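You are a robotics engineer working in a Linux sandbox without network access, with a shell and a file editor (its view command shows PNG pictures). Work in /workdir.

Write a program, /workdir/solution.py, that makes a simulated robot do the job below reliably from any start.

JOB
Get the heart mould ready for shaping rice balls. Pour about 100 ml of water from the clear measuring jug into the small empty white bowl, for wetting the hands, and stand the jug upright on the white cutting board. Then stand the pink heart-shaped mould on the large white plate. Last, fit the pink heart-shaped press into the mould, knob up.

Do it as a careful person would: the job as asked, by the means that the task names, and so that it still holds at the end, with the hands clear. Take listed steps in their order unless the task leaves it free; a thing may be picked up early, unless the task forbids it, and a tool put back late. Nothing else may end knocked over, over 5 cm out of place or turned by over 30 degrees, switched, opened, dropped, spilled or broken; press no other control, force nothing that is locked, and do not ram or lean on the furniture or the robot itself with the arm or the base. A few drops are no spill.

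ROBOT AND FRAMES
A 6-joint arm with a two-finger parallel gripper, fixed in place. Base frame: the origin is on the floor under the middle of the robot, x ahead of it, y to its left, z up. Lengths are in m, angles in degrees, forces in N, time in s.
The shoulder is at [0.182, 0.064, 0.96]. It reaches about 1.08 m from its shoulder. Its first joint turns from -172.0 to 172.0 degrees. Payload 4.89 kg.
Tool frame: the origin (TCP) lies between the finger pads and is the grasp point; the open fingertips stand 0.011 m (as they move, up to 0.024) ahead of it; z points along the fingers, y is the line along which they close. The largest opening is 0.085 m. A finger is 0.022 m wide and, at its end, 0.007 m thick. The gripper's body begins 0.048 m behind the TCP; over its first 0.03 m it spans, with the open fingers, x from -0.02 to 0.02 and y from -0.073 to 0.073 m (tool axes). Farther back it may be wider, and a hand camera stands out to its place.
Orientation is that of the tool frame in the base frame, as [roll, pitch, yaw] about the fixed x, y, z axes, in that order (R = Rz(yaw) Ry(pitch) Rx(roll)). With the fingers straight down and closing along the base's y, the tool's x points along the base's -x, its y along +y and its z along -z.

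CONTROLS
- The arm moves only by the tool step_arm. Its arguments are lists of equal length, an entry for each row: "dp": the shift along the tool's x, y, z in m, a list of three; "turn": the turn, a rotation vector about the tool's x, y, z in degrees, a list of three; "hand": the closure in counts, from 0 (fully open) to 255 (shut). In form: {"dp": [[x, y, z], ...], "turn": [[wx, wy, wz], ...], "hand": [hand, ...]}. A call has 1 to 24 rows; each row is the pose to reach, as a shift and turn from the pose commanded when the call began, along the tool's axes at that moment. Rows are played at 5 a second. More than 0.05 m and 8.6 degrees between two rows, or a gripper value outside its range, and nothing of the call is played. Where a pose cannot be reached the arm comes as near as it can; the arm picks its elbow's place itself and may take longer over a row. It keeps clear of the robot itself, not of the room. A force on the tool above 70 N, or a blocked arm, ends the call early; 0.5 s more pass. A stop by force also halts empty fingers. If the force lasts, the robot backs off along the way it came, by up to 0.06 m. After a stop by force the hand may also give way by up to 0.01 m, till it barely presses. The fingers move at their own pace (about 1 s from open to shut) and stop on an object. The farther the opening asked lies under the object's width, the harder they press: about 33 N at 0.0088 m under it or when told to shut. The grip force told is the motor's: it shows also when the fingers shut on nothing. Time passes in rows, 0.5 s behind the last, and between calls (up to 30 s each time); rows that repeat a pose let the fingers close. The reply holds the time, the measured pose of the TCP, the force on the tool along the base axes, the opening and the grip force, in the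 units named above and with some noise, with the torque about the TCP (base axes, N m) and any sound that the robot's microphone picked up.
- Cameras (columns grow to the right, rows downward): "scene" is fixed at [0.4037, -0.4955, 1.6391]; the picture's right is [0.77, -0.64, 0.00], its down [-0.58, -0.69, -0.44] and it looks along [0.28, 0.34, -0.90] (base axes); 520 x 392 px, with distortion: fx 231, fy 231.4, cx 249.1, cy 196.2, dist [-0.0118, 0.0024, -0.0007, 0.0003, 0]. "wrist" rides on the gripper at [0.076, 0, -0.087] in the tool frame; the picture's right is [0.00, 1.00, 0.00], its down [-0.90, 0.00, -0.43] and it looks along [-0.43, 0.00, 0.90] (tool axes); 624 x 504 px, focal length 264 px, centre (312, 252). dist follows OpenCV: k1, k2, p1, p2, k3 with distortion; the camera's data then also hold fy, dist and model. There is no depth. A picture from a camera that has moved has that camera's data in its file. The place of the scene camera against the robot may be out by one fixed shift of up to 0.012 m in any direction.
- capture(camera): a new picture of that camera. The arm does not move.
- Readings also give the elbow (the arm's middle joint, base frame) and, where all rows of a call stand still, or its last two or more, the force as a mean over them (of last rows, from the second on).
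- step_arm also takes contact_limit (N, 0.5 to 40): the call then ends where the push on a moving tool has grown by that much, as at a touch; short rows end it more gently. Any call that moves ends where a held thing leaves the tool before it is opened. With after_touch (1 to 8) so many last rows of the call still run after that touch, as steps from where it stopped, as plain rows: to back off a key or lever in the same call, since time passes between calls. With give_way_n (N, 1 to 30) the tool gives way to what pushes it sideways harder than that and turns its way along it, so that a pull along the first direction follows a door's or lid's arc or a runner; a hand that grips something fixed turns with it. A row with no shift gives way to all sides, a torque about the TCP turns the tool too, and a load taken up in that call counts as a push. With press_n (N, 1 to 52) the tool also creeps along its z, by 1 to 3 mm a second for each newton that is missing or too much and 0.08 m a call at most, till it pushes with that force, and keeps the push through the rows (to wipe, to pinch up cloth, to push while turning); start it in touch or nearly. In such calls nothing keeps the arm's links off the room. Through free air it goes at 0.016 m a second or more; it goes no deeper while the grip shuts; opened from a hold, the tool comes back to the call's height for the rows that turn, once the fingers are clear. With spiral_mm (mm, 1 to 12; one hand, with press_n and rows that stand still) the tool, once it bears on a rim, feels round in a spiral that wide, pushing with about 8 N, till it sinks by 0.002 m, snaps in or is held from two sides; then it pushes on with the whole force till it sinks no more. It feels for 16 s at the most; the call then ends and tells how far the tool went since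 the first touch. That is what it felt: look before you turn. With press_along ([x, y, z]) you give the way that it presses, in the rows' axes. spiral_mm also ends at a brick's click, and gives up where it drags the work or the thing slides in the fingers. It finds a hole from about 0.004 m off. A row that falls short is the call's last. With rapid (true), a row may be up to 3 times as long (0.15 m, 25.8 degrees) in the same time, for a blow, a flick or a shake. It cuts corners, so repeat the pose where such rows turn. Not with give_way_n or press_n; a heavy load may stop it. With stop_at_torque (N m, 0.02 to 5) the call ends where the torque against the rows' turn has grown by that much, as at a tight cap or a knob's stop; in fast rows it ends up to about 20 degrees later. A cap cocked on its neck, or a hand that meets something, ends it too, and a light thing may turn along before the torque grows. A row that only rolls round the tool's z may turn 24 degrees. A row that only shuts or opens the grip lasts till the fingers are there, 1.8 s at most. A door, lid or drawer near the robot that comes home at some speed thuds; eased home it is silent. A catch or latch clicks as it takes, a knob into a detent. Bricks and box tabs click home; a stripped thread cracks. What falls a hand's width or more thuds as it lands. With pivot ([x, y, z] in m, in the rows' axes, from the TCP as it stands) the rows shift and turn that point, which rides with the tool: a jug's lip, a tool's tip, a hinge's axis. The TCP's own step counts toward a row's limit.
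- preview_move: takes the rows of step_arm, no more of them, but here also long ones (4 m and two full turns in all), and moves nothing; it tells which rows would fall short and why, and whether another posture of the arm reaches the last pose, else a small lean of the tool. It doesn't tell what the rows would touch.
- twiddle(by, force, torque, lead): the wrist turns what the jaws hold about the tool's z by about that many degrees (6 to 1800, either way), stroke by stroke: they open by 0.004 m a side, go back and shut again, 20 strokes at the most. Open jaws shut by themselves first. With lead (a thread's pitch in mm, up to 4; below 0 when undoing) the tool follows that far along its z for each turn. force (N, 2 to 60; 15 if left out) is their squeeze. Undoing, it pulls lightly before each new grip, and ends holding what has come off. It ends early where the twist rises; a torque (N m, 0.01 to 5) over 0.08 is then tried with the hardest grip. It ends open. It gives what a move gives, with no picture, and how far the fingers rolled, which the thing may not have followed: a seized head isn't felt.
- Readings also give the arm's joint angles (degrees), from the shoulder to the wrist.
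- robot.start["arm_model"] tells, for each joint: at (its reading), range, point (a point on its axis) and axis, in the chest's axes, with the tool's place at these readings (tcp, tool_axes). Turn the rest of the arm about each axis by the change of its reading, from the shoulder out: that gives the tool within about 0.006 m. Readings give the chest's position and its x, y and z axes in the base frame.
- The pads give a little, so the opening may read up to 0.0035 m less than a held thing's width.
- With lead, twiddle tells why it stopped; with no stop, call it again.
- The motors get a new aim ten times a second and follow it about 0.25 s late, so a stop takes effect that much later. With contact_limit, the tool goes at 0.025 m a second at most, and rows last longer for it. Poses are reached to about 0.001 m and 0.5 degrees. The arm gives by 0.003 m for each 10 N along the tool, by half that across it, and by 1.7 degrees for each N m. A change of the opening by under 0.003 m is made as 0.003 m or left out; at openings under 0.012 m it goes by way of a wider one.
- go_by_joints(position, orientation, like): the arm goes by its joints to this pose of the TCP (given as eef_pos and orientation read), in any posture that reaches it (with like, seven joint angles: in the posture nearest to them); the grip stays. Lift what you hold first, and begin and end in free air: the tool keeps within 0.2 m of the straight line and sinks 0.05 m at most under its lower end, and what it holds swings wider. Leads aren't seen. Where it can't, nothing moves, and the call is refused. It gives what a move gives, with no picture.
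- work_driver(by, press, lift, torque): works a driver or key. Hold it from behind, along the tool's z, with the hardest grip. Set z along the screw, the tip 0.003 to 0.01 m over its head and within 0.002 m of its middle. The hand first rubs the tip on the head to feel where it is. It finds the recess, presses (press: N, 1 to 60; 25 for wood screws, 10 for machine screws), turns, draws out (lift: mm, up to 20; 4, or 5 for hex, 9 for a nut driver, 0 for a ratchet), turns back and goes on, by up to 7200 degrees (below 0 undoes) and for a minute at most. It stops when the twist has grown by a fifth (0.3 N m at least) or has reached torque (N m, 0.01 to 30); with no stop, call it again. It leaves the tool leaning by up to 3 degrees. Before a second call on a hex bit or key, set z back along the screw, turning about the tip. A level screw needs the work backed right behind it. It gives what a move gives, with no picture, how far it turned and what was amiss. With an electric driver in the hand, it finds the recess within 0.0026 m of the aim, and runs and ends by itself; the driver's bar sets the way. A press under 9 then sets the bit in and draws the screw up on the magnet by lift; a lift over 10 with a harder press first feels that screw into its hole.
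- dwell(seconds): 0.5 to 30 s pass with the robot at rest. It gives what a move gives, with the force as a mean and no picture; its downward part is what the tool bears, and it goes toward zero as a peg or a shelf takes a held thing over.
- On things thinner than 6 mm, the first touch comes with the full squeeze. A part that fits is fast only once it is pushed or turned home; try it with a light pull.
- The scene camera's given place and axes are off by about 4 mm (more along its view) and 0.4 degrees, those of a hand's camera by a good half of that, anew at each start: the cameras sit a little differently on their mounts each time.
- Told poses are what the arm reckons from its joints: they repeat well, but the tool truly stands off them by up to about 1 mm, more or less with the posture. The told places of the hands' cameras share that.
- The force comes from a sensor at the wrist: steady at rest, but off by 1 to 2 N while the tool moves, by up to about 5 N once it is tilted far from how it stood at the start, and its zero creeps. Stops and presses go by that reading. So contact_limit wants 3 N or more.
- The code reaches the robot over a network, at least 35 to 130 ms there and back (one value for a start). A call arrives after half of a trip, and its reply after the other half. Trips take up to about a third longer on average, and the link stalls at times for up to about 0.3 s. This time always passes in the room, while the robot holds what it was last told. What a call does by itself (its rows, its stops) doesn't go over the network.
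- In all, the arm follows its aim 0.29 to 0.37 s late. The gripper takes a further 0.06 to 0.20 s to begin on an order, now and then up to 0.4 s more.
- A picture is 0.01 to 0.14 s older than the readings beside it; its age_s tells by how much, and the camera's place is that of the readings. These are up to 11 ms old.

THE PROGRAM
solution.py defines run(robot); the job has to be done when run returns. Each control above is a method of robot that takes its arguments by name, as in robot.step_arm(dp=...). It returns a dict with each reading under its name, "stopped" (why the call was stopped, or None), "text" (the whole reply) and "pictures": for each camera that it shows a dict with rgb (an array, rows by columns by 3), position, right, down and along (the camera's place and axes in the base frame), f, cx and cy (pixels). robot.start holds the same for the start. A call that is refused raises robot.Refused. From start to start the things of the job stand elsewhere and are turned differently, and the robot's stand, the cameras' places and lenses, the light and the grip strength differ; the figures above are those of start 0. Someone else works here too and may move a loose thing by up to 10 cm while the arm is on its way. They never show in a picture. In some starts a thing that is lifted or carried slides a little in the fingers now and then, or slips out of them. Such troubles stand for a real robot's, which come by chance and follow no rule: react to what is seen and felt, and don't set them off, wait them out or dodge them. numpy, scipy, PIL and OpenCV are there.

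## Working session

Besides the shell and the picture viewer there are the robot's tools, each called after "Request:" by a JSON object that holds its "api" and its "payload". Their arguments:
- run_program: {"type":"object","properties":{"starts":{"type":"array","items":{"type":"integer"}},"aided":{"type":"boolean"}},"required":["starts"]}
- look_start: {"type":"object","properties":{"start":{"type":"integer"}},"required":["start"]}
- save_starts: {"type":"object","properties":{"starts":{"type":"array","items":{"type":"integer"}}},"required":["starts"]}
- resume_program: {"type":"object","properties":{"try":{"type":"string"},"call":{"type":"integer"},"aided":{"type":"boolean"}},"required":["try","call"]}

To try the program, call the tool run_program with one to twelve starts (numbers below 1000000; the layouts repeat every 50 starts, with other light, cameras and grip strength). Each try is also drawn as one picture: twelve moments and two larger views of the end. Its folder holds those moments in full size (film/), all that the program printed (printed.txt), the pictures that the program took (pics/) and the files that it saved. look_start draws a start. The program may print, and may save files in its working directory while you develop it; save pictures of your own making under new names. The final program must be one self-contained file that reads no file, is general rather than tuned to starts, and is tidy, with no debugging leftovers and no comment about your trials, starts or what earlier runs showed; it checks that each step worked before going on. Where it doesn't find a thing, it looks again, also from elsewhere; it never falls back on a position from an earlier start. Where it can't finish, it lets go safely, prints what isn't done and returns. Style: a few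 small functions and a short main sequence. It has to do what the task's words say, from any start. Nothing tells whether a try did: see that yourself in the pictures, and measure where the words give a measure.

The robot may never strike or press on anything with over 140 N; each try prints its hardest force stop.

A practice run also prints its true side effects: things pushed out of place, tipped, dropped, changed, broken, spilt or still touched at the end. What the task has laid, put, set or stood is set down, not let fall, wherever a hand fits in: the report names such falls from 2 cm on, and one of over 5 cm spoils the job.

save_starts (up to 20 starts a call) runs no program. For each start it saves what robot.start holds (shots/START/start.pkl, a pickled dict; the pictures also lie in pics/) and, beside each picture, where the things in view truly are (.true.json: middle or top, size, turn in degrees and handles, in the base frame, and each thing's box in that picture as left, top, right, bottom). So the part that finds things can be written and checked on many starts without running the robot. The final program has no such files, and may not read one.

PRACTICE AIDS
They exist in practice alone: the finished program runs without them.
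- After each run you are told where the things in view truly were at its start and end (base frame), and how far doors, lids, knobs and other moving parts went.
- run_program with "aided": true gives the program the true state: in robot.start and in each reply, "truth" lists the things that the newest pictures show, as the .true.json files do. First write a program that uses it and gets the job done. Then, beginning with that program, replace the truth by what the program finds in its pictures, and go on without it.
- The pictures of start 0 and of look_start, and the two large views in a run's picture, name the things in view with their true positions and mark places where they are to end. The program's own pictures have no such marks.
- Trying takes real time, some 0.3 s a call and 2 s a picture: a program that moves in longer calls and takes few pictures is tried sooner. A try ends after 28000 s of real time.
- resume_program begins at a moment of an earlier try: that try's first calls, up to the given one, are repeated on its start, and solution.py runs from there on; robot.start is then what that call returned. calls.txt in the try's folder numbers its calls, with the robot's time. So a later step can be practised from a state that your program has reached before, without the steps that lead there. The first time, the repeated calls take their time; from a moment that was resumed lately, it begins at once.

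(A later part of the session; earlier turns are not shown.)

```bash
        tint = over_views(views, water, lambda v: np.tanh(40 * v.rise(v.teal, water, -RING, 4))
                          + np.tanh(30 * v.sample(v.dark_line, water)))
        return (curve_fit(views, rim) + curve_fit(views, water) + tint) / 4 - (apart(c, bowl) < 0.1)
    xy, fit = search(score, *AREA, 30000)
    note('spot', xy, fit)
    return at_height(xy) if fit > 0.2 else None


def find_jug(view, near, handle=0, reach=(0.02, 0.02, 190), least=0.36):
    """The foot of the upright jug near a place and the heading of its handle, or None."""
    def score(c):
        rim, grip, ink = (placed(part, rz(c[:, 2]), at_height(c, near[2])) for part in (JUG_OUTLINE, JUG_HANDLE, JUG_INK))
        return (0.6 * curve_fit([view], rim) + 0.2 * curve_fit([view], grip)
                + 0.2 * over_views([view], ink, lambda v: np.tanh(50 * v.sample(v.red_ink, ink))))
    pose, fit = search(score, [*near[:2], handle], reach, int(100 * reach[2]))
    note('jug', pose, fit)
    return (at_height(pose, near[2]), wrap(pose[2])) if fit > least else None


def jug_volume(views, foot):
    """Roughly how many millilitres the standing jug holds, from its water's edge seen from several places."""
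    def score(c):
        ring = at_height(c, foot[2] + c[:, 2:3])[:, None] + c[:, 3, None, None] * RING
        return over_views(views, ring, lambda v: np.tanh(15 * v.rise(v.teal, ring, -RING, 1.5)))
    water, fit = search(score, [*foot[:2], 0.05, 0.051], [0.002, 0.002, 0.035, 0.003])
    note('level', water, fit)
    return 7250 * (water[2] - 0.004)


def jug_in_hand(view, R, p):
    """The pose of the held jug in the tool frame, from its graduation, and the fit. It may slide and sag."""
    def pose(c):
        sag = turn(c[:, :3])
        return sag @ JUG_HELD[0], sag @ JUG_HELD[1] + c[:, 3:] / 1000

    def score(c):
        ink = placed(JUG_INK, *pose(c)) @ R.T + p
        doubt = 0.01 * ((c / [5, 3, 1.5, 1.5, 1, 30]) ** 2).sum(1)
        return np.tanh(12 * view.sample(view.red_ink, ink)).mean(-1) - doubt
    c, fit = search(score, [3, 0, 0, 0, 0, 14], [7, 6, 3, 4, 2, 20], 6000)
    note('jug held', c, fit)
    return tuple(part[0] for part in pose(c[None])), fit


# ---------------------------------------------------------------- mould and press

def heart(lobe, tip):
    """Points and inward normals round a heart with these radii at its lobes and at its tip (towards -y)."""
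    a, b, c = 0.0173, 0.0141, 0.0295
    flank = np.arctan2(b + c, a) - np.arccos((tip - lobe) / np.hypot(a, b + c))
    angle = np.r_[np.linspace(-np.pi / 2, flank, 4)[1:-1], np.full(14, flank),
                  np.linspace(flank, np.pi - np.arccos(a / lobe), 22)[1:-1]]
    outward = rz(np.degrees(angle))[:, :, 0]
    s = np.r_[0, 0, np.linspace(0, 1, 14), np.ones(20)][:, None]
    points = (1 - s) * (tip * outward - c * Y) + s * (lobe * outward + [a, b, 0])
    return np.r_[points, points * [-1, 1, 1]], -np.r_[outward, outward * [-1, 1, 1]]


MOULD = *heart(0.02335, 0.0064), 0, MOULD_HEIGHT        # outline, normals, heights of the lower and upper edge
PRESS = *heart(0.01954, 0.0025), 0.00175, 0.00375


def heart_fit(view, model, R, t, width):
    """How well a heart's silhouette at each pose lies on the edge of something pink."""
    outline, inward, low, high = model
    points, inward = placed(outline, R, t), inward @ R.swapaxes(1, 2)
    faces_camera = ((points - view.at) * inward).sum(-1, keepdims=True) > 0
    points = points + R[:, None, :, 2] * np.where(faces_camera, low, high)
    step = np.tanh(view.rise(view.pink, points, inward, width) * (8 if width < 1 else 30))
    seen = view.sample(view.free, points)
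    return (step * seen).mean(-1) / np.maximum(seen.mean(-1), 0.4)


def fit_heart(view, model, near):
    """The foot and the heading of an upright heart near a place, and the fit."""
    def score(c, width):
        return heart_fit(view, model, rz(c[:, 2]), at_height(c, near[2]), width)
    pose, _ = search(lambda c: score(c, 4), [*near[:2], 0], [0.045, 0.045, 190], 12000, 15)
    pose, _ = search(lambda c: score(c, 0.8), pose, [0.004, 0.004, 6], 500, 20)
    return at_height(pose, near[2]), wrap(pose[2]), score(pose[None], 2.5)[0]


def fit_lying_press(view, near):
    """The knob of a press that lies on its side near a place, the heading from plate to knob, and the fit."""
    knob = KNOB_RADIUS * RING[:-1:6]
    stem = np.outer([0.016, 0.021, 0.026, 0.031], [-0.97, 0, 0.22])
    plate = [-0.043, 0, 0.012] + np.outer(np.linspace(-0.022, 0.022, 8), Y)
    inside = np.r_[0.7 * knob, stem, stem, plate]
    outside = np.r_[1.5 * knob[[0, 1, 2, 6, 7]], stem + 0.015 * Y, stem - 0.015 * Y, plate - 0.016 * X]

    def pinkness(points, c):
        return np.tanh(25 * view.sample(view.pink, placed(points, rz(c[:, 2]), at_height(c, near[2] + KNOB_RADIUS))))
    pose, fit = search(lambda c: pinkness(inside, c).mean(-1) - pinkness(outside, c).mean(-1),
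                       [*near[:2], 0], [0.06, 0.06, 190], 20000)
    return at_height(pose, near[2] + KNOB_RADIUS), wrap(pose[2]), fit


def knob_in_mould(view, foot, angle):
    """Where the knob is if the press is in the mould, seated or not, else None."""
    floor = placed(0.55 * MOULD[0], rz(angle), foot)[None]
    note('mould floor', np.median(view.sample(view.pink, floor)))
    if np.median(view.sample(view.pink, floor)) < 0.09:
        return None

    def score(c):
        middles = at_height(c, foot[2] + KNOB_HEIGHT + 0.004)[:, None]
        pink = np.tanh(15 * view.sample(view.pink, middles + 0.6 * KNOB_RADIUS * RING)).mean(-1)
        return view.along(middles + KNOB_RADIUS * RING).mean(-1) + 0.3 * pink
    xy, fit = search(score, foot[:2], [0.055, 0.055], 4000)
    note('knob', xy - foot[:2], fit)
    return at_height(xy, foot[2] + KNOB_HEIGHT)


def press_in_hand(view, R, p, held):
    """The pose in the tool frame of the press, given its last one, and the fit. It may roll about its knob."""
    knob = (held[1] + KNOB_HEIGHT * held[0][:, 2]) * [1, 0, 1]

    def pose(c):
        turned = turn(c[:, :3]) @ held[0]
        return turned, knob + c[:, 3:] / 1000 - KNOB_HEIGHT * turned[:, :, 2]

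    def score(c, width):
        turned, foot = pose(c)
        doubt = 0.003 * ((c / [30, 1.5, 10, 3, 0.4, 3]) ** 2).sum(1)
        return heart_fit(view, PRESS, R @ turned, foot @ R.T + p, width) - doubt
    c, _ = search(lambda c: score(c, 3), np.zeros(6), [22, 8, 14, 5, 0.5, 7], 4000, 15)
    c, _ = search(lambda c: score(c, 0.8), c, [4, 6, 5, 4, 1, 5], 2000, 50)
    note('press held', c, score(c[None], 2.5)[0])
    return tuple(part[0] for part in pose(c[None])), score(c[None], 2.5)[0]


# ---------------------------------------------------------------- the arm

def bearing(p):
    return heading(p - FIRST_JOINT)


def wrist_turn(p, yaw):
    """How far the last joint is turned from its middle with the tool pointing down at p."""
    return wrap(yaw - bearing(p) + np.degrees(np.arcsin(0.1333 / max(apart(p, FIRST_JOINT), 0.15))))


def within_reach(p):
    """The point, drawn towards the robot as far as a tool that points down needs."""
    limit = np.interp(p[2], [0.93, 1.02, 1.11, 1.2, 1.3, 1.35], [0.893, 0.861, 0.821, 0.765, 0.677, 0.625])
    return p - at_height(p - FIRST_JOINT, 0) * max(0, 1 - limit / apart(p, FIRST_JOINT))


def yaw_and_lean(p, R, limit=180):
    """An orientation as a yaw, counted the way round that the last joint can turn, and a lean."""
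    yaw = heading(-R[:, 0])
    wrist = wrist_turn(p, yaw)
    middle = wrap(yaw - wrist)
    return np.r_[middle + np.clip(wrist, -limit, limit), turn_of(down(yaw).T @ R)]


class Arm:
    """The tool's pose (R, p), its moves, and the pose in the tool frame of what it holds."""

    def __init__(self, robot):
        self.robot, self.opening, self.held, self.least_gap = robot, OPEN, None, 0
        self.read(robot.start)
        view = View(robot.start['pictures']['wrist'])
        self.camera, self.camera_axes = self.R.T @ (view.at - self.p), view.axes @ self.R
        self.camera_error = mount_error(view, self.R, self.p)

    def read(self, reply):
        self.p, self.gap = np.array(reply['eef_pos']), reply['finger_gap']
        self.R = Rotation.from_euler('xyz', reply['orientation'], degrees=True).as_matrix()

    def look(self):
        picture = self.robot.capture(camera='wrist')['pictures']['wrist']
        axes = np.array([picture['right'], picture['down'], picture['along']])
        self.R = Rotation.from_matrix(axes.T @ self.camera_axes).as_matrix()
        self.p = picture['position'] - self.R @ self.camera
        return View(picture, self.R @ self.camera_error)

    def play(self, poses, feel=False):
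        """Go through the poses in one call. With `feel`, stop at a touch and return True."""
        reply = self.robot.step_arm(
            dp=[(self.R.T @ (p - self.p)).tolist() for R, p in poses],
            turn=[turn_of(self.R.T @ R).tolist() for R, p in poses],
            hand=[round(255 * (1 - self.opening / OPEN))] * len(poses), **({'contact_limit': 4} if feel else {}))
        self.read(reply)
        if self.held and (self.gap < self.least_gap or 'left the tool' in (reply['stopped'] or '')):
            raise Setback('what was held slipped')
        if not (feel and reply['stopped']) and np.linalg.norm(self.p - poses[-1][1]) > 0.012:
            raise Setback(reply['stopped'] or 'the arm fell short')
        return bool(reply['stopped'])

    def follow(self, path, rows, feel=False):
        """Go along path(0..1) in about that many rows, easing in and out."""
        parts = int(np.ceil(max(rows, 1) / 22))
        speed = np.r_[0.5, np.ones(int(np.ceil(max(rows, 1) / parts)) - 1), 0.5]
        return any(self.play([path((k + s) / parts) for s in np.cumsum(speed) / speed.sum()], feel) for k in range(parts))

    def move(self, R, p, pace=1.0, via=(), feel=False):
        """Go in straight lines to a pose, at a share of full speed."""
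        points = np.array([self.p, *via, p])
        way = np.r_[0, np.cumsum(np.linalg.norm(np.diff(points, axis=0), axis=1) + 1e-6)]
        start, end = yaw_and_lean(self.p, self.R), yaw_and_lean(p, R, 173)

        def path(s):
            angles = start + s * (end - start)
            return down(angles[0]) @ turn(angles[1:]), np.array([np.interp(s * way[-1], way, c) for c in points.T])
        return self.follow(path, max(way[-1] / 0.046, np.linalg.norm(end - start) / 7.8) / pace, feel)

    def travel(self, R, p):
        """Go up, across above everything on the worktop, and down."""
        if self.p[2] < TRAVEL_HEIGHT - 0.005:
            self.move(self.R, within_reach(at_height(self.p, TRAVEL_HEIGHT)))
        if p[2] < TRAVEL_HEIGHT:
            self.move(R, within_reach(at_height(p, TRAVEL_HEIGHT)))
        self.move(R, p)

    def viewpoint(self, spot, height, R):
        """Where the tool has to be for its camera to be that high over a spot."""
        return at_height(spot, COUNTER + height) - R @ self.camera

    def look_down(self, spot, height):
        for R in down(bearing(spot) - np.array([0, 50, 100])):
            p = self.viewpoint(spot, height, R)
            if apart(within_reach(p), p) == 0:
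                break
        self.travel(R, within_reach(p))
        return self.look()

    def fingers(self, opening):
        self.opening = opening
        self.play([(self.R, self.p)] * 3)

    def holding_at(self, R, foot):
        """The tool's pose that puts the held thing at this pose."""
        tool = R @ self.held[0].T
        return tool, foot - tool @ self.held[1]

    def release(self):
        self.held = None
        self.fingers(min(OPEN, self.gap + (0.03 if self.gap > 0.04 else 0.014)))
        self.move(self.R, within_reach(self.p + 0.075 * Z), 0.5)


# ---------------------------------------------------------------- the worktop

def survey_views(arm, x):
    for y in (0.33, 0.03, -0.27):
        arm.travel(down(0) @ turn(-8 * Y), within_reach(np.array([x, y, COUNTER + 0.42 - 0.6 * (x - 0.47)])))
        yield arm.look()


def outlooks(arm, near, height):
    """Views in search of a thing: from above its last place, from higher up, then of the whole worktop."""
    arm.opening = OPEN
    yield arm.look_down(near, height)
    yield arm.look_down(near, height + 0.1)
    yield from survey_views(arm, 0.47)
    yield from survey_views(arm, 0.6)


def locate(arm, name, near, height, find):
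    """Search until find(view) gives a place, and have it confirmed from straight above."""
    for view in outlooks(arm, near, height):
        found = find(view)
        if found and np.linalg.norm(view.at - at_height(found[0], COUNTER + height)) > 0.035:
            view = arm.look_down(found[0], height)
            found = find(view)
        if found:
            return found, view
    raise Setback(f'the {name} is not to be seen')


class Scene:
    """Where the things were last seen, and what is known of the water."""

    def __init__(self):
        self.bowl = self.plate = self.board = self.jug = self.mould = self.press = None
        self.clutter, self.spare_places = [], []
        self.water, self.tilt, self.poured = None, 0, 0

    def ground(self, p):
        """The point under p on the plate, the board or the worktop."""
        if apart(p, self.plate) < PLATE_RIM[0]:
            return at_height(p, COUNTER + PLATE_FLOOR)
        on_board = (abs((p - self.board[0]) @ rz(self.board[1]))[:2] < BOARD[:2]).all()
        return at_height(p, COUNTER + BOARD[2] * on_board)

    def room(self, points, but=None):
        """Each point's distance from the nearest thing that is as tall as it is high."""
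        things = {'bowl': (self.bowl, 0.06, 0.062), 'jug': (self.jug, 0.07, 0.16),
                  'mould': (self.mould, 0.04, 0.043), 'press': (self.press, 0.035, 0.058)}
        things = [thing for name, thing in things.items() if name != but] + self.clutter
        return np.min([np.where(points[..., 2] < COUNTER + top, apart(points, foot) - radius, 1)
                       for foot, radius, top in things], axis=0)

    def hand_room(self, R, p, but):
        """The least room round the fingertips, the knuckles, the camera and the wrist."""
        parts = [[0, 0.025, 0.025], [0, 0.06, -0.03], [0.1, 0.02, -0.06], [0.03, 0.04, -0.1], [-0.03, 0.04, -0.1]]
        return self.room(placed(np.r_[parts, np.multiply(parts, [1, -1, 1])], R, p), but).min()

    def spare_place(self, but):
        """A flat, free place on the worktop, where something stood before."""
        return max(self.spare_places, key=lambda p: min(self.room(p, but), 0.16, p[0] - 0.33) - 0.1 * apart(p, getattr(self, but)))

    def find_heart(self, view, model):
        fits = [fit_heart(view, model, self.ground(spot)) for spot in view.patches(view.pink > 0.03)]
        best = max(fits, key=lambda fit: fit[2], default=(None, 0, 0))
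        note('heart', 'mould' if model is MOULD else 'press', *best)
        return best[:2] if best[2] > 0.72 else None

    def find_press(self, view):
        """The press's knob, its heading, and whether it stands upright; or None."""
        upright = self.find_heart(view, PRESS)
        if upright:
            return upright[0] + KNOB_HEIGHT * Z, upright[1], True
        mould = self.find_heart(view, MOULD)
        if mould:
            outline = placed(1.04 * MOULD[0], rz(mould[1]), mould[0])
            hull = cv2.convexHull(view.pixel(np.r_[outline, outline + MOULD_HEIGHT * Z]).round().astype(np.int32))
            cv2.fillConvexPoly(view.pink, hull, 0)
        fits = [fit_lying_press(view, self.ground(spot)) for spot in view.patches(view.pink > 0.05)]
        best = max(fits, key=lambda fit: fit[2], default=(None, 0, 0))
        note('lying', *best)
        return (*best[:2], False) if best[2] > 0.6 else None


# ---------------------------------------------------------------- taking, carrying, setting down

def take(arm, R, p, opening, widths, held, in_place):
    """Come down on a thing, grip it if it is still in place, and lift it. Returns the view from just above it."""
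    arm.opening = opening
    arm.travel(R, within_reach(p + (0.075 if opening > 0.07 else 0.05) * Z))
    view = arm.look()
    if not in_place(view) or arm.move(R, p, feel=True) or not in_place(arm.look()):
        raise Setback('it has moved, or something is in the way')
    arm.fingers(0)
    note('gap', arm.gap)
    if not widths[0] < arm.gap < widths[1]:
        raise Setback('the fingers missed it')
    arm.held, arm.least_gap = (R.T @ held[0], R.T @ (held[1] - p)), 0.75 * arm.gap - 0.001
    arm.move(R, within_reach(at_height(p, max(CARRY_HEIGHT, p[2] + 0.095 * (opening > 0.07)))), 0.3)
    return view


def heart_in_place(model, R, foot):
    def check(view):
        fit = heart_fit(view, model, R[None], foot[None], 6)[0]
        note('in place', fit)
        return fit > 0.55
    return check


def carry(arm, scene, name, R, p):
    """Carry the mould or the press low over the worktop and round the other things."""
    start, s = arm.p, np.linspace(0, 1, 12)[:, None, None]

    def points(c):
        corners = start, at_height(c[:, :2], CARRY_HEIGHT), at_height(c[:, 2:], CARRY_HEIGHT), p
        return np.concatenate([a + s * (b - a) for a, b in zip(corners, corners[1:])])

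    def score(c):
        way = points(c)
        steps = apart(way[1:], way[:-1])
        squeeze = (0.09 - scene.room(at_height(way[1:]), name)).clip(0) / 0.03
        return -(steps * (1 + squeeze ** 3)).sum(0)
    route, _ = search(score, [0.6, 0.03, 0.6, 0.03], [0.2, 0.52, 0.2, 0.52], 3000)
    way = points(route[None])[:, 0]
    way[:, 2] = np.interp(apart(way, p), [0.17, 0.25], [p[2], CARRY_HEIGHT])
    room = scene.room(at_height(way), name)
    note('route', route, room.min())
    if room.min() < min(0.045, room[0] - 0.005, room[-1] - 0.005):
        way[:, 2] = TRAVEL_HEIGHT + 0.06
    try:
        arm.move(R, p, 0.65, via=[within_reach(point) for point in way[:-1]])
    finally:
        setattr(scene, name, scene.ground(arm.p))


def set_down(arm, R, p):
    """Lower the held thing until it bears on something, about at this pose of the tool, and let go."""
    arm.move(R, within_reach(p + 0.04 * Z), 0.5)
    touched = arm.move(R, p - 0.02 * Z, 0.08, feel=True)
    note('set down', arm.p - p)
    if not touched:
        raise Setback('it met no support')
    arm.release()


def let_go(arm, scene):
    """Put back whatever the hand still holds, and clear the hand."""
    arm.read(arm.robot.dwell(seconds=1))
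    if arm.held and arm.gap > arm.least_gap:
        R = down(bearing(arm.p))
        if arm.gap > 0.04:
            arm.move(down(heading(-arm.R[:, 0])), within_reach(at_height(arm.p, COUNTER + 0.22)), 0.5)
            scene.jug = scene.spare_places[0]
            p = scene.jug - R @ arm.held[1]
            arm.move(R, at_height(p, COUNTER + 0.22), 0.6)
        else:
            name = 'press' if arm.gap > 0.01 else 'mould'
            p = scene.spare_place(name) - R @ arm.held[1]
            arm.move(arm.R, within_reach(at_height(arm.p, CARRY_HEIGHT + 0.02)), 0.5)
            carry(arm, scene, name, R, at_height(p, CARRY_HEIGHT))
        set_down(arm, R, p)
    else:
        arm.held = None
        arm.opening = max(arm.opening, min(OPEN, arm.gap + 0.02))
        arm.fingers(arm.opening)
        arm.move(arm.R, within_reach(arm.p + 0.075 * Z * (arm.p[2] < TRAVEL_HEIGHT)), 0.5)


# ---------------------------------------------------------------- the steps

def survey(arm, scene):
    """Find all the things of the job."""
    arm.opening, views = OPEN, []
    for x in (0.47, 0.6, 0.53):
        views = list(survey_views(arm, x))
        if scene.bowl is None:
            scene.bowl = find_rim(views, BOWL_RIM)
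        if scene.plate is None:
            scene.plate = find_rim(views, PLATE_RIM)
        scene.board = scene.board or find_board(views)
        if scene.bowl is None or scene.plate is None or scene.board is None:
            continue
        scene.jug = spot_jug(views, scene.bowl)
        hearts = [next(filter(None, (scene.find_heart(view, model) for view in views)), None) for model in (MOULD, PRESS)]
        if scene.jug is not None and all(hearts):
            break
    else:
        raise Setback('not all the things are to be seen')
    scene.mould, scene.press = hearts[0][0], hearts[1][0]
    scene.spare_places = [scene.jug, scene.mould, scene.press]
    scene.clutter = [(spot, 0.04, 0.058) for spot in views[0].patches(views[0].yellow > 0.12)]
    mixing_bowl = find_rim(views, MIXING_BOWL_RIM)
    if mixing_bowl is not None:
        scene.clutter.append((mixing_bowl, 0.11, 0.125))
    note('clutter', [c[0] for c in scene.clutter])


def take_jug(arm, scene):
    """Grip the jug from above, one finger inside its wall and one behind its handle."""
    def find(view):
        spot = spot_jug([view], scene.bowl)
        return spot is not None and find_jug(view, scene.ground(spot))
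    (foot, handle), top_view = locate(arm, 'jug', scene.jug, 0.37, find)
    scene.jug, R = foot, rz(handle) @ JUG_HELD[0].T
    side_view = take(arm, R, foot - R @ JUG_HELD[1], 0.08, (0.042, 0.056), (rz(handle), foot),
                     lambda view: find_jug(view, foot, handle, (0.006, 0.006, 6), 0.15) or arm.p[2] < foot[2] + 0.12)
    if scene.water is None:
        scene.water = jug_volume([top_view, side_view], foot)


def watch_jug(arm, view, least):
    held, fit = jug_in_hand(view, arm.R, arm.p)
    if fit > least:
        arm.held = held


def measure_water(arm, scene):
    """With the jug in hand, look into the bowl and reckon how much has been poured."""
    for height in (0.29, 0.29, 0.36, 0.29):
        R = down(bearing(scene.bowl) - 50)
        arm.move(R, arm.viewpoint(scene.bowl + R @ [-0.005, 0.015, 0], height, R), 0.65)
        view = arm.look()
        bowl = find_rim([view], BOWL_RIM, scene.bowl, (0.12, 0.12))
        if bowl is not None:
            moved, scene.bowl = apart(bowl, scene.bowl), bowl
            if moved < 0.02:
                break
    else:
        raise Setback('the bowl is not to be seen')
    watch_jug(arm, view, 0.22)
    seen, kept = bowl_volume(view, bowl), np.interp(scene.tilt, JUG_TILTS, JUG_KEEPS)
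    if seen is not None:
        scene.water = seen + kept if seen > 0 and scene.tilt > 0 else min(scene.water, kept)
    scene.poured = max(0, scene.water - kept)
    note('POURED', seen, 'tilt', scene.tilt, 'water', scene.water)


def tip_jug(arm, scene, tilt):
    """Tip the jug over the bowl to this tilt, hold it there while the water runs, and right it again."""
    R = down(bearing(scene.bowl) - 50)

    def pose(angle):
        jug = R @ turn(angle * X) @ JUG_HELD[0]
        hang = (jug @ (JUG_LIP + JUG_WATER_RADIUS * X))[2] + 0.03 * np.cos(np.radians(angle)) ** 2
        lip = at_height(scene.bowl - 0.015 * R[:, 1], COUNTER + BOWL_RIM[1] + max(0.035, hang))
        return arm.holding_at(jug, lip - jug @ JUG_LIP)
    arm.move(*pose(0), 0.65)
    arm.follow(lambda s: pose(s * (tilt - 13)), (tilt - 13) / 5)
    watch_jug(arm, arm.look(), 0.5)
    scene.tilt = tilt
    arm.follow(lambda s: pose(tilt - 13 * (1 - s)), 14)
    for _ in range(2):
        watch_jug(arm, arm.look(), 0.5)
        arm.play([pose(tilt)] * 3)
    arm.follow(lambda s: pose(tilt * (1 - s)), 16)


def pour_water(arm, scene):
    """Pour half, see in the bowl how much that was, and top it up."""
    take_jug(arm, scene)
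    measure_water(arm, scene)
    while scene.poured < 0.91 * WANTED_ML:
        if scene.tilt >= JUG_TILTS[-1]:
            raise Setback('the jug is empty')
        if arm.held[1][2] > JUG_HELD[1][2] + 0.022:
            raise Setback('the jug has slid too far in the fingers')
        aim = WANTED_ML - 1 if scene.poured > 15 else WANTED_ML / 2
        tip_jug(arm, scene, np.interp(scene.water - aim, JUG_KEEPS[::-1], JUG_TILTS[::-1]))
        measure_water(arm, scene)


def stand_jug(arm, scene):
    if not arm.held:
        take_jug(arm, scene)
    R = down(0)
    arm.move(R, within_reach(at_height(scene.board[0] - [0.02, 0.05, 0], COUNTER + 0.26)), 0.65)
    scene.board = find_board([arm.look()], scene.board[0], (0.11, 0.11)) or scene.board
    scene.jug, jug = scene.board[0], R @ JUG_HELD[0]
    set_down(arm, *arm.holding_at(jug, scene.jug))
    for shift in (0, 0.05 * Z, 0.05 * Y):
        arm.move(arm.R, within_reach(arm.p + shift))
        if find_jug(arm.look(), scene.jug, heading(jug[:, 0]), (0.015, 0.015, 20), 0.15):
            return
    raise Setback('the jug is not seen upright on the board')


def locate_mould(arm, scene, height=0.3):
    (scene.mould, angle), view = locate(arm, 'mould', scene.mould, height, lambda view: scene.find_heart(view, MOULD))
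    return angle, view


def take_mould(arm, scene):
    """Pinch the mould's wall on one of its straight flanks."""
    angle, _ = locate_mould(arm, scene)
    grips = [(down(angle + 47 * side + flip), scene.mould + rz(angle) @ [0.0196 * side, -0.0156, 0.03])
             for side in (1, -1) for flip in (0, 180)]

    def merit(grip):
        R, p = grip
        step = max(scene.ground(p + 0.025 * side * R[:, 1])[2] for side in (1, -1)) - scene.mould[2]
        return min(scene.hand_room(R, p, 'mould'), 0.02) - 2 * step - 5e-5 * abs(wrist_turn(p, heading(-R[:, 0])))
    pose = rz(angle), scene.mould
    take(arm, *max(grips, key=merit), 0.035, (0.0015, 0.008), pose, heart_in_place(MOULD, *pose))


def stand_mould(arm, scene):
    take_mould(arm, scene)
    R = down(bearing(scene.plate))
    carry(arm, scene, 'mould', R, within_reach(at_height(scene.plate + 0.02 * R[:, 0], CARRY_HEIGHT + 0.05)))
    plate = find_rim([arm.look()], PLATE_RIM, scene.plate, (0.11, 0.11))
    scene.plate = scene.plate if plate is None else plate
    scene.mould = scene.ground(scene.plate)
    set_down(arm, R, scene.mould - R @ arm.held[1])
    _, view = locate_mould(arm, scene)
    plate = find_rim([view], PLATE_RIM, scene.plate, (0.11, 0.11))
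    scene.plate = scene.plate if plate is None else plate
    if apart(scene.mould, scene.plate) > 0.03:
        raise Setback('the mould is not on the middle of the plate')


def right_press(arm, scene, knob, towards, tilt):
    """Take a press that leans or lies by its knob, and stand it up at a free place."""
    axis = rz(towards) @ turn(tilt * Y)
    across, floor = axis[:, 1], scene.ground(knob)[2]
    yaw = min((towards, towards + 180), key=lambda yaw: abs(wrist_turn(knob, yaw)))
    for lean in (36, 18, 0):
        R = turn(lean * across) @ down(yaw)
        p = knob - 0.002 * axis[:, 2] - 0.012 * R[:, 2]
        p[2] = max(p[2], floor + 0.027)
        if scene.hand_room(R, p, 'press') > 0.005 and apart(p - 0.2 * R[:, 2], FIRST_JOINT) < 0.8:
            break
    note('right', knob, towards, tilt, lean)
    take(arm, R, p, 0.042, (0.01, 0.034), (axis, knob - KNOB_HEIGHT * axis[:, 2]), lambda view: True)
    place = scene.spare_place('press')
    swing = np.clip(lean - tilt, -40, 0) if tilt - lean < 85 else lean
    spin = bearing(place) - yaw
    R = rz(spin) @ turn(swing * across) @ down(yaw)
    carry(arm, scene, 'press', R, at_height(place, CARRY_HEIGHT + 0.02))
    outline = placed(np.r_[0.03 * RING, KNOB_HEIGHT * Z + KNOB_RADIUS * RING], R @ arm.held[0], R @ arm.held[1])
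    set_down(arm, R, place - outline[:, 2].min() * Z)


def take_press(arm, scene, mould_angle):
    """Grip the press by its knob, with the hand so turned that it can later see and reach the mould."""
    for _ in range(4):
        (knob, angle, upright), _ = locate(arm, 'press', scene.press, 0.3, scene.find_press)
        scene.press = scene.ground(knob)
        if upright:
            break
        right_press(arm, scene, knob, angle, 103)
    else:
        raise Setback('the press does not stand up')
    p = knob + 0.014 * Z

    def merit(yaw):
        later = yaw + mould_angle - angle
        view = arm.viewpoint(scene.mould, 0.207, down(later))
        wrists = abs(np.array([wrist_turn(p, yaw), wrist_turn(view, later), wrist_turn(scene.mould, later)]))
        room = min(scene.hand_room(down(yaw), p, 'press'), scene.hand_room(down(later), view, 'mould'), 0.03)
        return room - apart(view, within_reach(view)) - 2e-5 * wrists.sum() - (wrists.max() > 155)
    pose = rz(angle), knob - KNOB_HEIGHT * Z
    take(arm, down(max(range(0, 360, 10), key=merit)), p, 0.06, (0.021, 0.031), pose, heart_in_place(PRESS, *pose))


def insert_press(arm, scene, angle):
    """See the mould and the held press in one picture, line them up, and lower the press in by feel."""
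    gripped, R = arm.held, arm.holding_at(rz(angle), scene.mould)[0]
    carry(arm, scene, 'press', R, within_reach(arm.viewpoint(scene.mould, 0.207, R)))
    for _ in range(8):
        view = arm.look()
        held, fit = press_in_hand(view, arm.R, arm.p, gripped)
        mould = scene.find_heart(view, MOULD)
        if fit < 0.45 or not mould:
            raise Setback('the press or the mould is not seen well')
        arm.held, (scene.mould, angle) = held, mould
        R, p = arm.holding_at(rz(angle), scene.mould)
        if abs(turn_of(arm.R.T @ R)[2]) < 12 and apart(view.at, scene.mould) < 0.04:
            arm.move(R, p + 0.05 * Z, 0.65)
            scene.press = scene.mould
            arm.move(R, p - 0.006 * Z, 0.055, feel=True)
            note('inserted', arm.p - p)
            if arm.p[2] < p[2] + 0.006:
                return
            arm.move(R, at_height(arm.p, p[2] + 0.06), 0.3)
        arm.move(R, within_reach(arm.viewpoint(scene.mould, 0.207, R)), 0.65)
    raise Setback('the press does not go in')


def fit_press(arm, scene):
    """Put the press into the mould, until a look from above shows it seated there."""
    for _ in range(4):
        angle, view = locate_mould(arm, scene)
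        knob = knob_in_mould(view, scene.mould, angle)
        if knob is None:
            if apart(scene.mould, scene.plate) > 0.045:
                stand_mould(arm, scene)
                continue
            take_press(arm, scene, angle)
            insert_press(arm, scene, angle)
            arm.release()
        elif apart(knob, scene.mould) < 0.005:
            return
        else:
            right_press(arm, scene, knob, heading(knob - scene.mould), 49)
    raise Setback('the press is not seated')


def attempt(step, arm, scene):
    """Do a step, with several tries. The hand is left empty and clear if it fails."""
    for _ in range(8):
        try:
            note('STEP', step.__name__)
            step(arm, scene)
            return True
        except (Setback, arm.robot.Refused) as why:
            print(f'{step.__name__}: {why}')
        for _ in range(3):
            try:
                let_go(arm, scene)
                break
            except (Setback, arm.robot.Refused) as why:
                print(f'letting go: {why}')
    return False


def run(robot):
    arm, scene = Arm(robot), Scene()
    steps = [(survey, 'finding the things'), (pour_water, 'the water in the bowl'), (stand_jug, 'the jug on the board'),
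             (stand_mould, 'the mould on the plate'), (fit_press, 'the press in the mould')]
    for k, (step, _) in enumerate(steps):
        if not attempt(step, arm, scene):
            print('Not done:', ', '.join(what for _, what in steps[k:]))
            return
    print(f'Done, with about {scene.poured:.0f} ml in the bowl.')
E
cat > src/debug.py <<'E'


# ---- development wrapper
import pickle as _pk, builtins as _b, traceback as _tb
_LOG = open('log.txt', 'w', buffering=1); _S = dict(t=0, n=0, calls=0, truth={})
np.set_printoptions(precision=4, suppress=True, linewidth=250)
def note(*a):
    _LOG.write('%6.1f c%d p%d ' % (_S['t'], _S['calls'], _S['n'] - 1) + ' '.join('%.3f' % x if isinstance(x, (float, np.floating)) else str(x) for x in a) + '\n')
def print(*a):
    note('PRINT', *a); _b.print(*a)
class _Robot:
    def __init__(s, robot): s.r = robot; s.start = robot.start; s.Refused = robot.Refused
    def truth(s, r):
        for t in r.get('truth') or []:
            o = _S['truth'].get(t['name']); _S['truth'][t['name']] = t
    def step_arm(s, **k):
        r = s.r.step_arm(**k); _S['t'] = r['t']; _S['calls'] += 1; _S['last'] = r; s.truth(r)
        if r['stopped']: note('  stopped', r['stopped'][:50], r['eef_pos'], r['wrist_force'], r['finger_gap'])
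        for l in r['text'].split('\n'):
            if 'reach' in l or 'sound' in l or 'hear' in l: note('  !', l[:150])
        return r
    def dwell(s, **k):
        r = s.r.dwell(**k); _S['t'] = r['t']; _S['calls'] += 1; return r
    def capture(s, **k):
        r = s.r.capture(**k); _S['calls'] += 1; s.truth(r); d = dict(r['pictures']['wrist']); l = _S['last']
        d.update(all=dict(_S['truth']), tcp=np.array(l['eef_pos']), R=Rotation.from_euler('xyz', l['orientation'], degrees=True).as_matrix(), gap=l['finger_gap'])
        _pk.dump(d, open('d_%02d.pkl' % _S['n'], 'wb')); _S['n'] += 1
        return r
_run = run
def run(robot):
    try: _run(_Robot(robot))
    except Exception:
        print(_tb.format_exc())
E
cat > build.py <<'E'
import sys,re
s=open('src/main.py').read()
if len(sys.argv)>1 and sys.argv[1]=='final':
    s=re.sub(r'(?m)^ *note\(.*\n','',s)
else: s+=open('src/debug.py').read()
open('solution.py','w').write(s); compile(s,'solution.py','exec'); print(len(s.split('\n')),'lines')
E
python build.py && cd /tmp && python -c "
import sys; sys.path.insert(0,'/workdir'); import solution as S, numpy as np
print(S.down(30), S.down(np.array([0,30]))[1], S.JUG_HELD[0], S.rz(10)@S.JUG_HELD[0].T-S.down(100))"
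```

```text
965 lines
[[-0.866 -0.5   -0.   ]
 [-0.5    0.866 -0.   ]
 [-0.     0.    -1.   ]] [[-0.866 -0.5   -0.   ]
 [-0.5    0.866 -0.   ]
 [-0.     0.    -1.   ]] [[ 0. -1.  0.]
 [-1.  0.  0.]
 [ 0.  0. -1.]] [[ 0.  0.  0.]
 [ 0. -0.  0.]
 [ 0.  0.  0.]]
```

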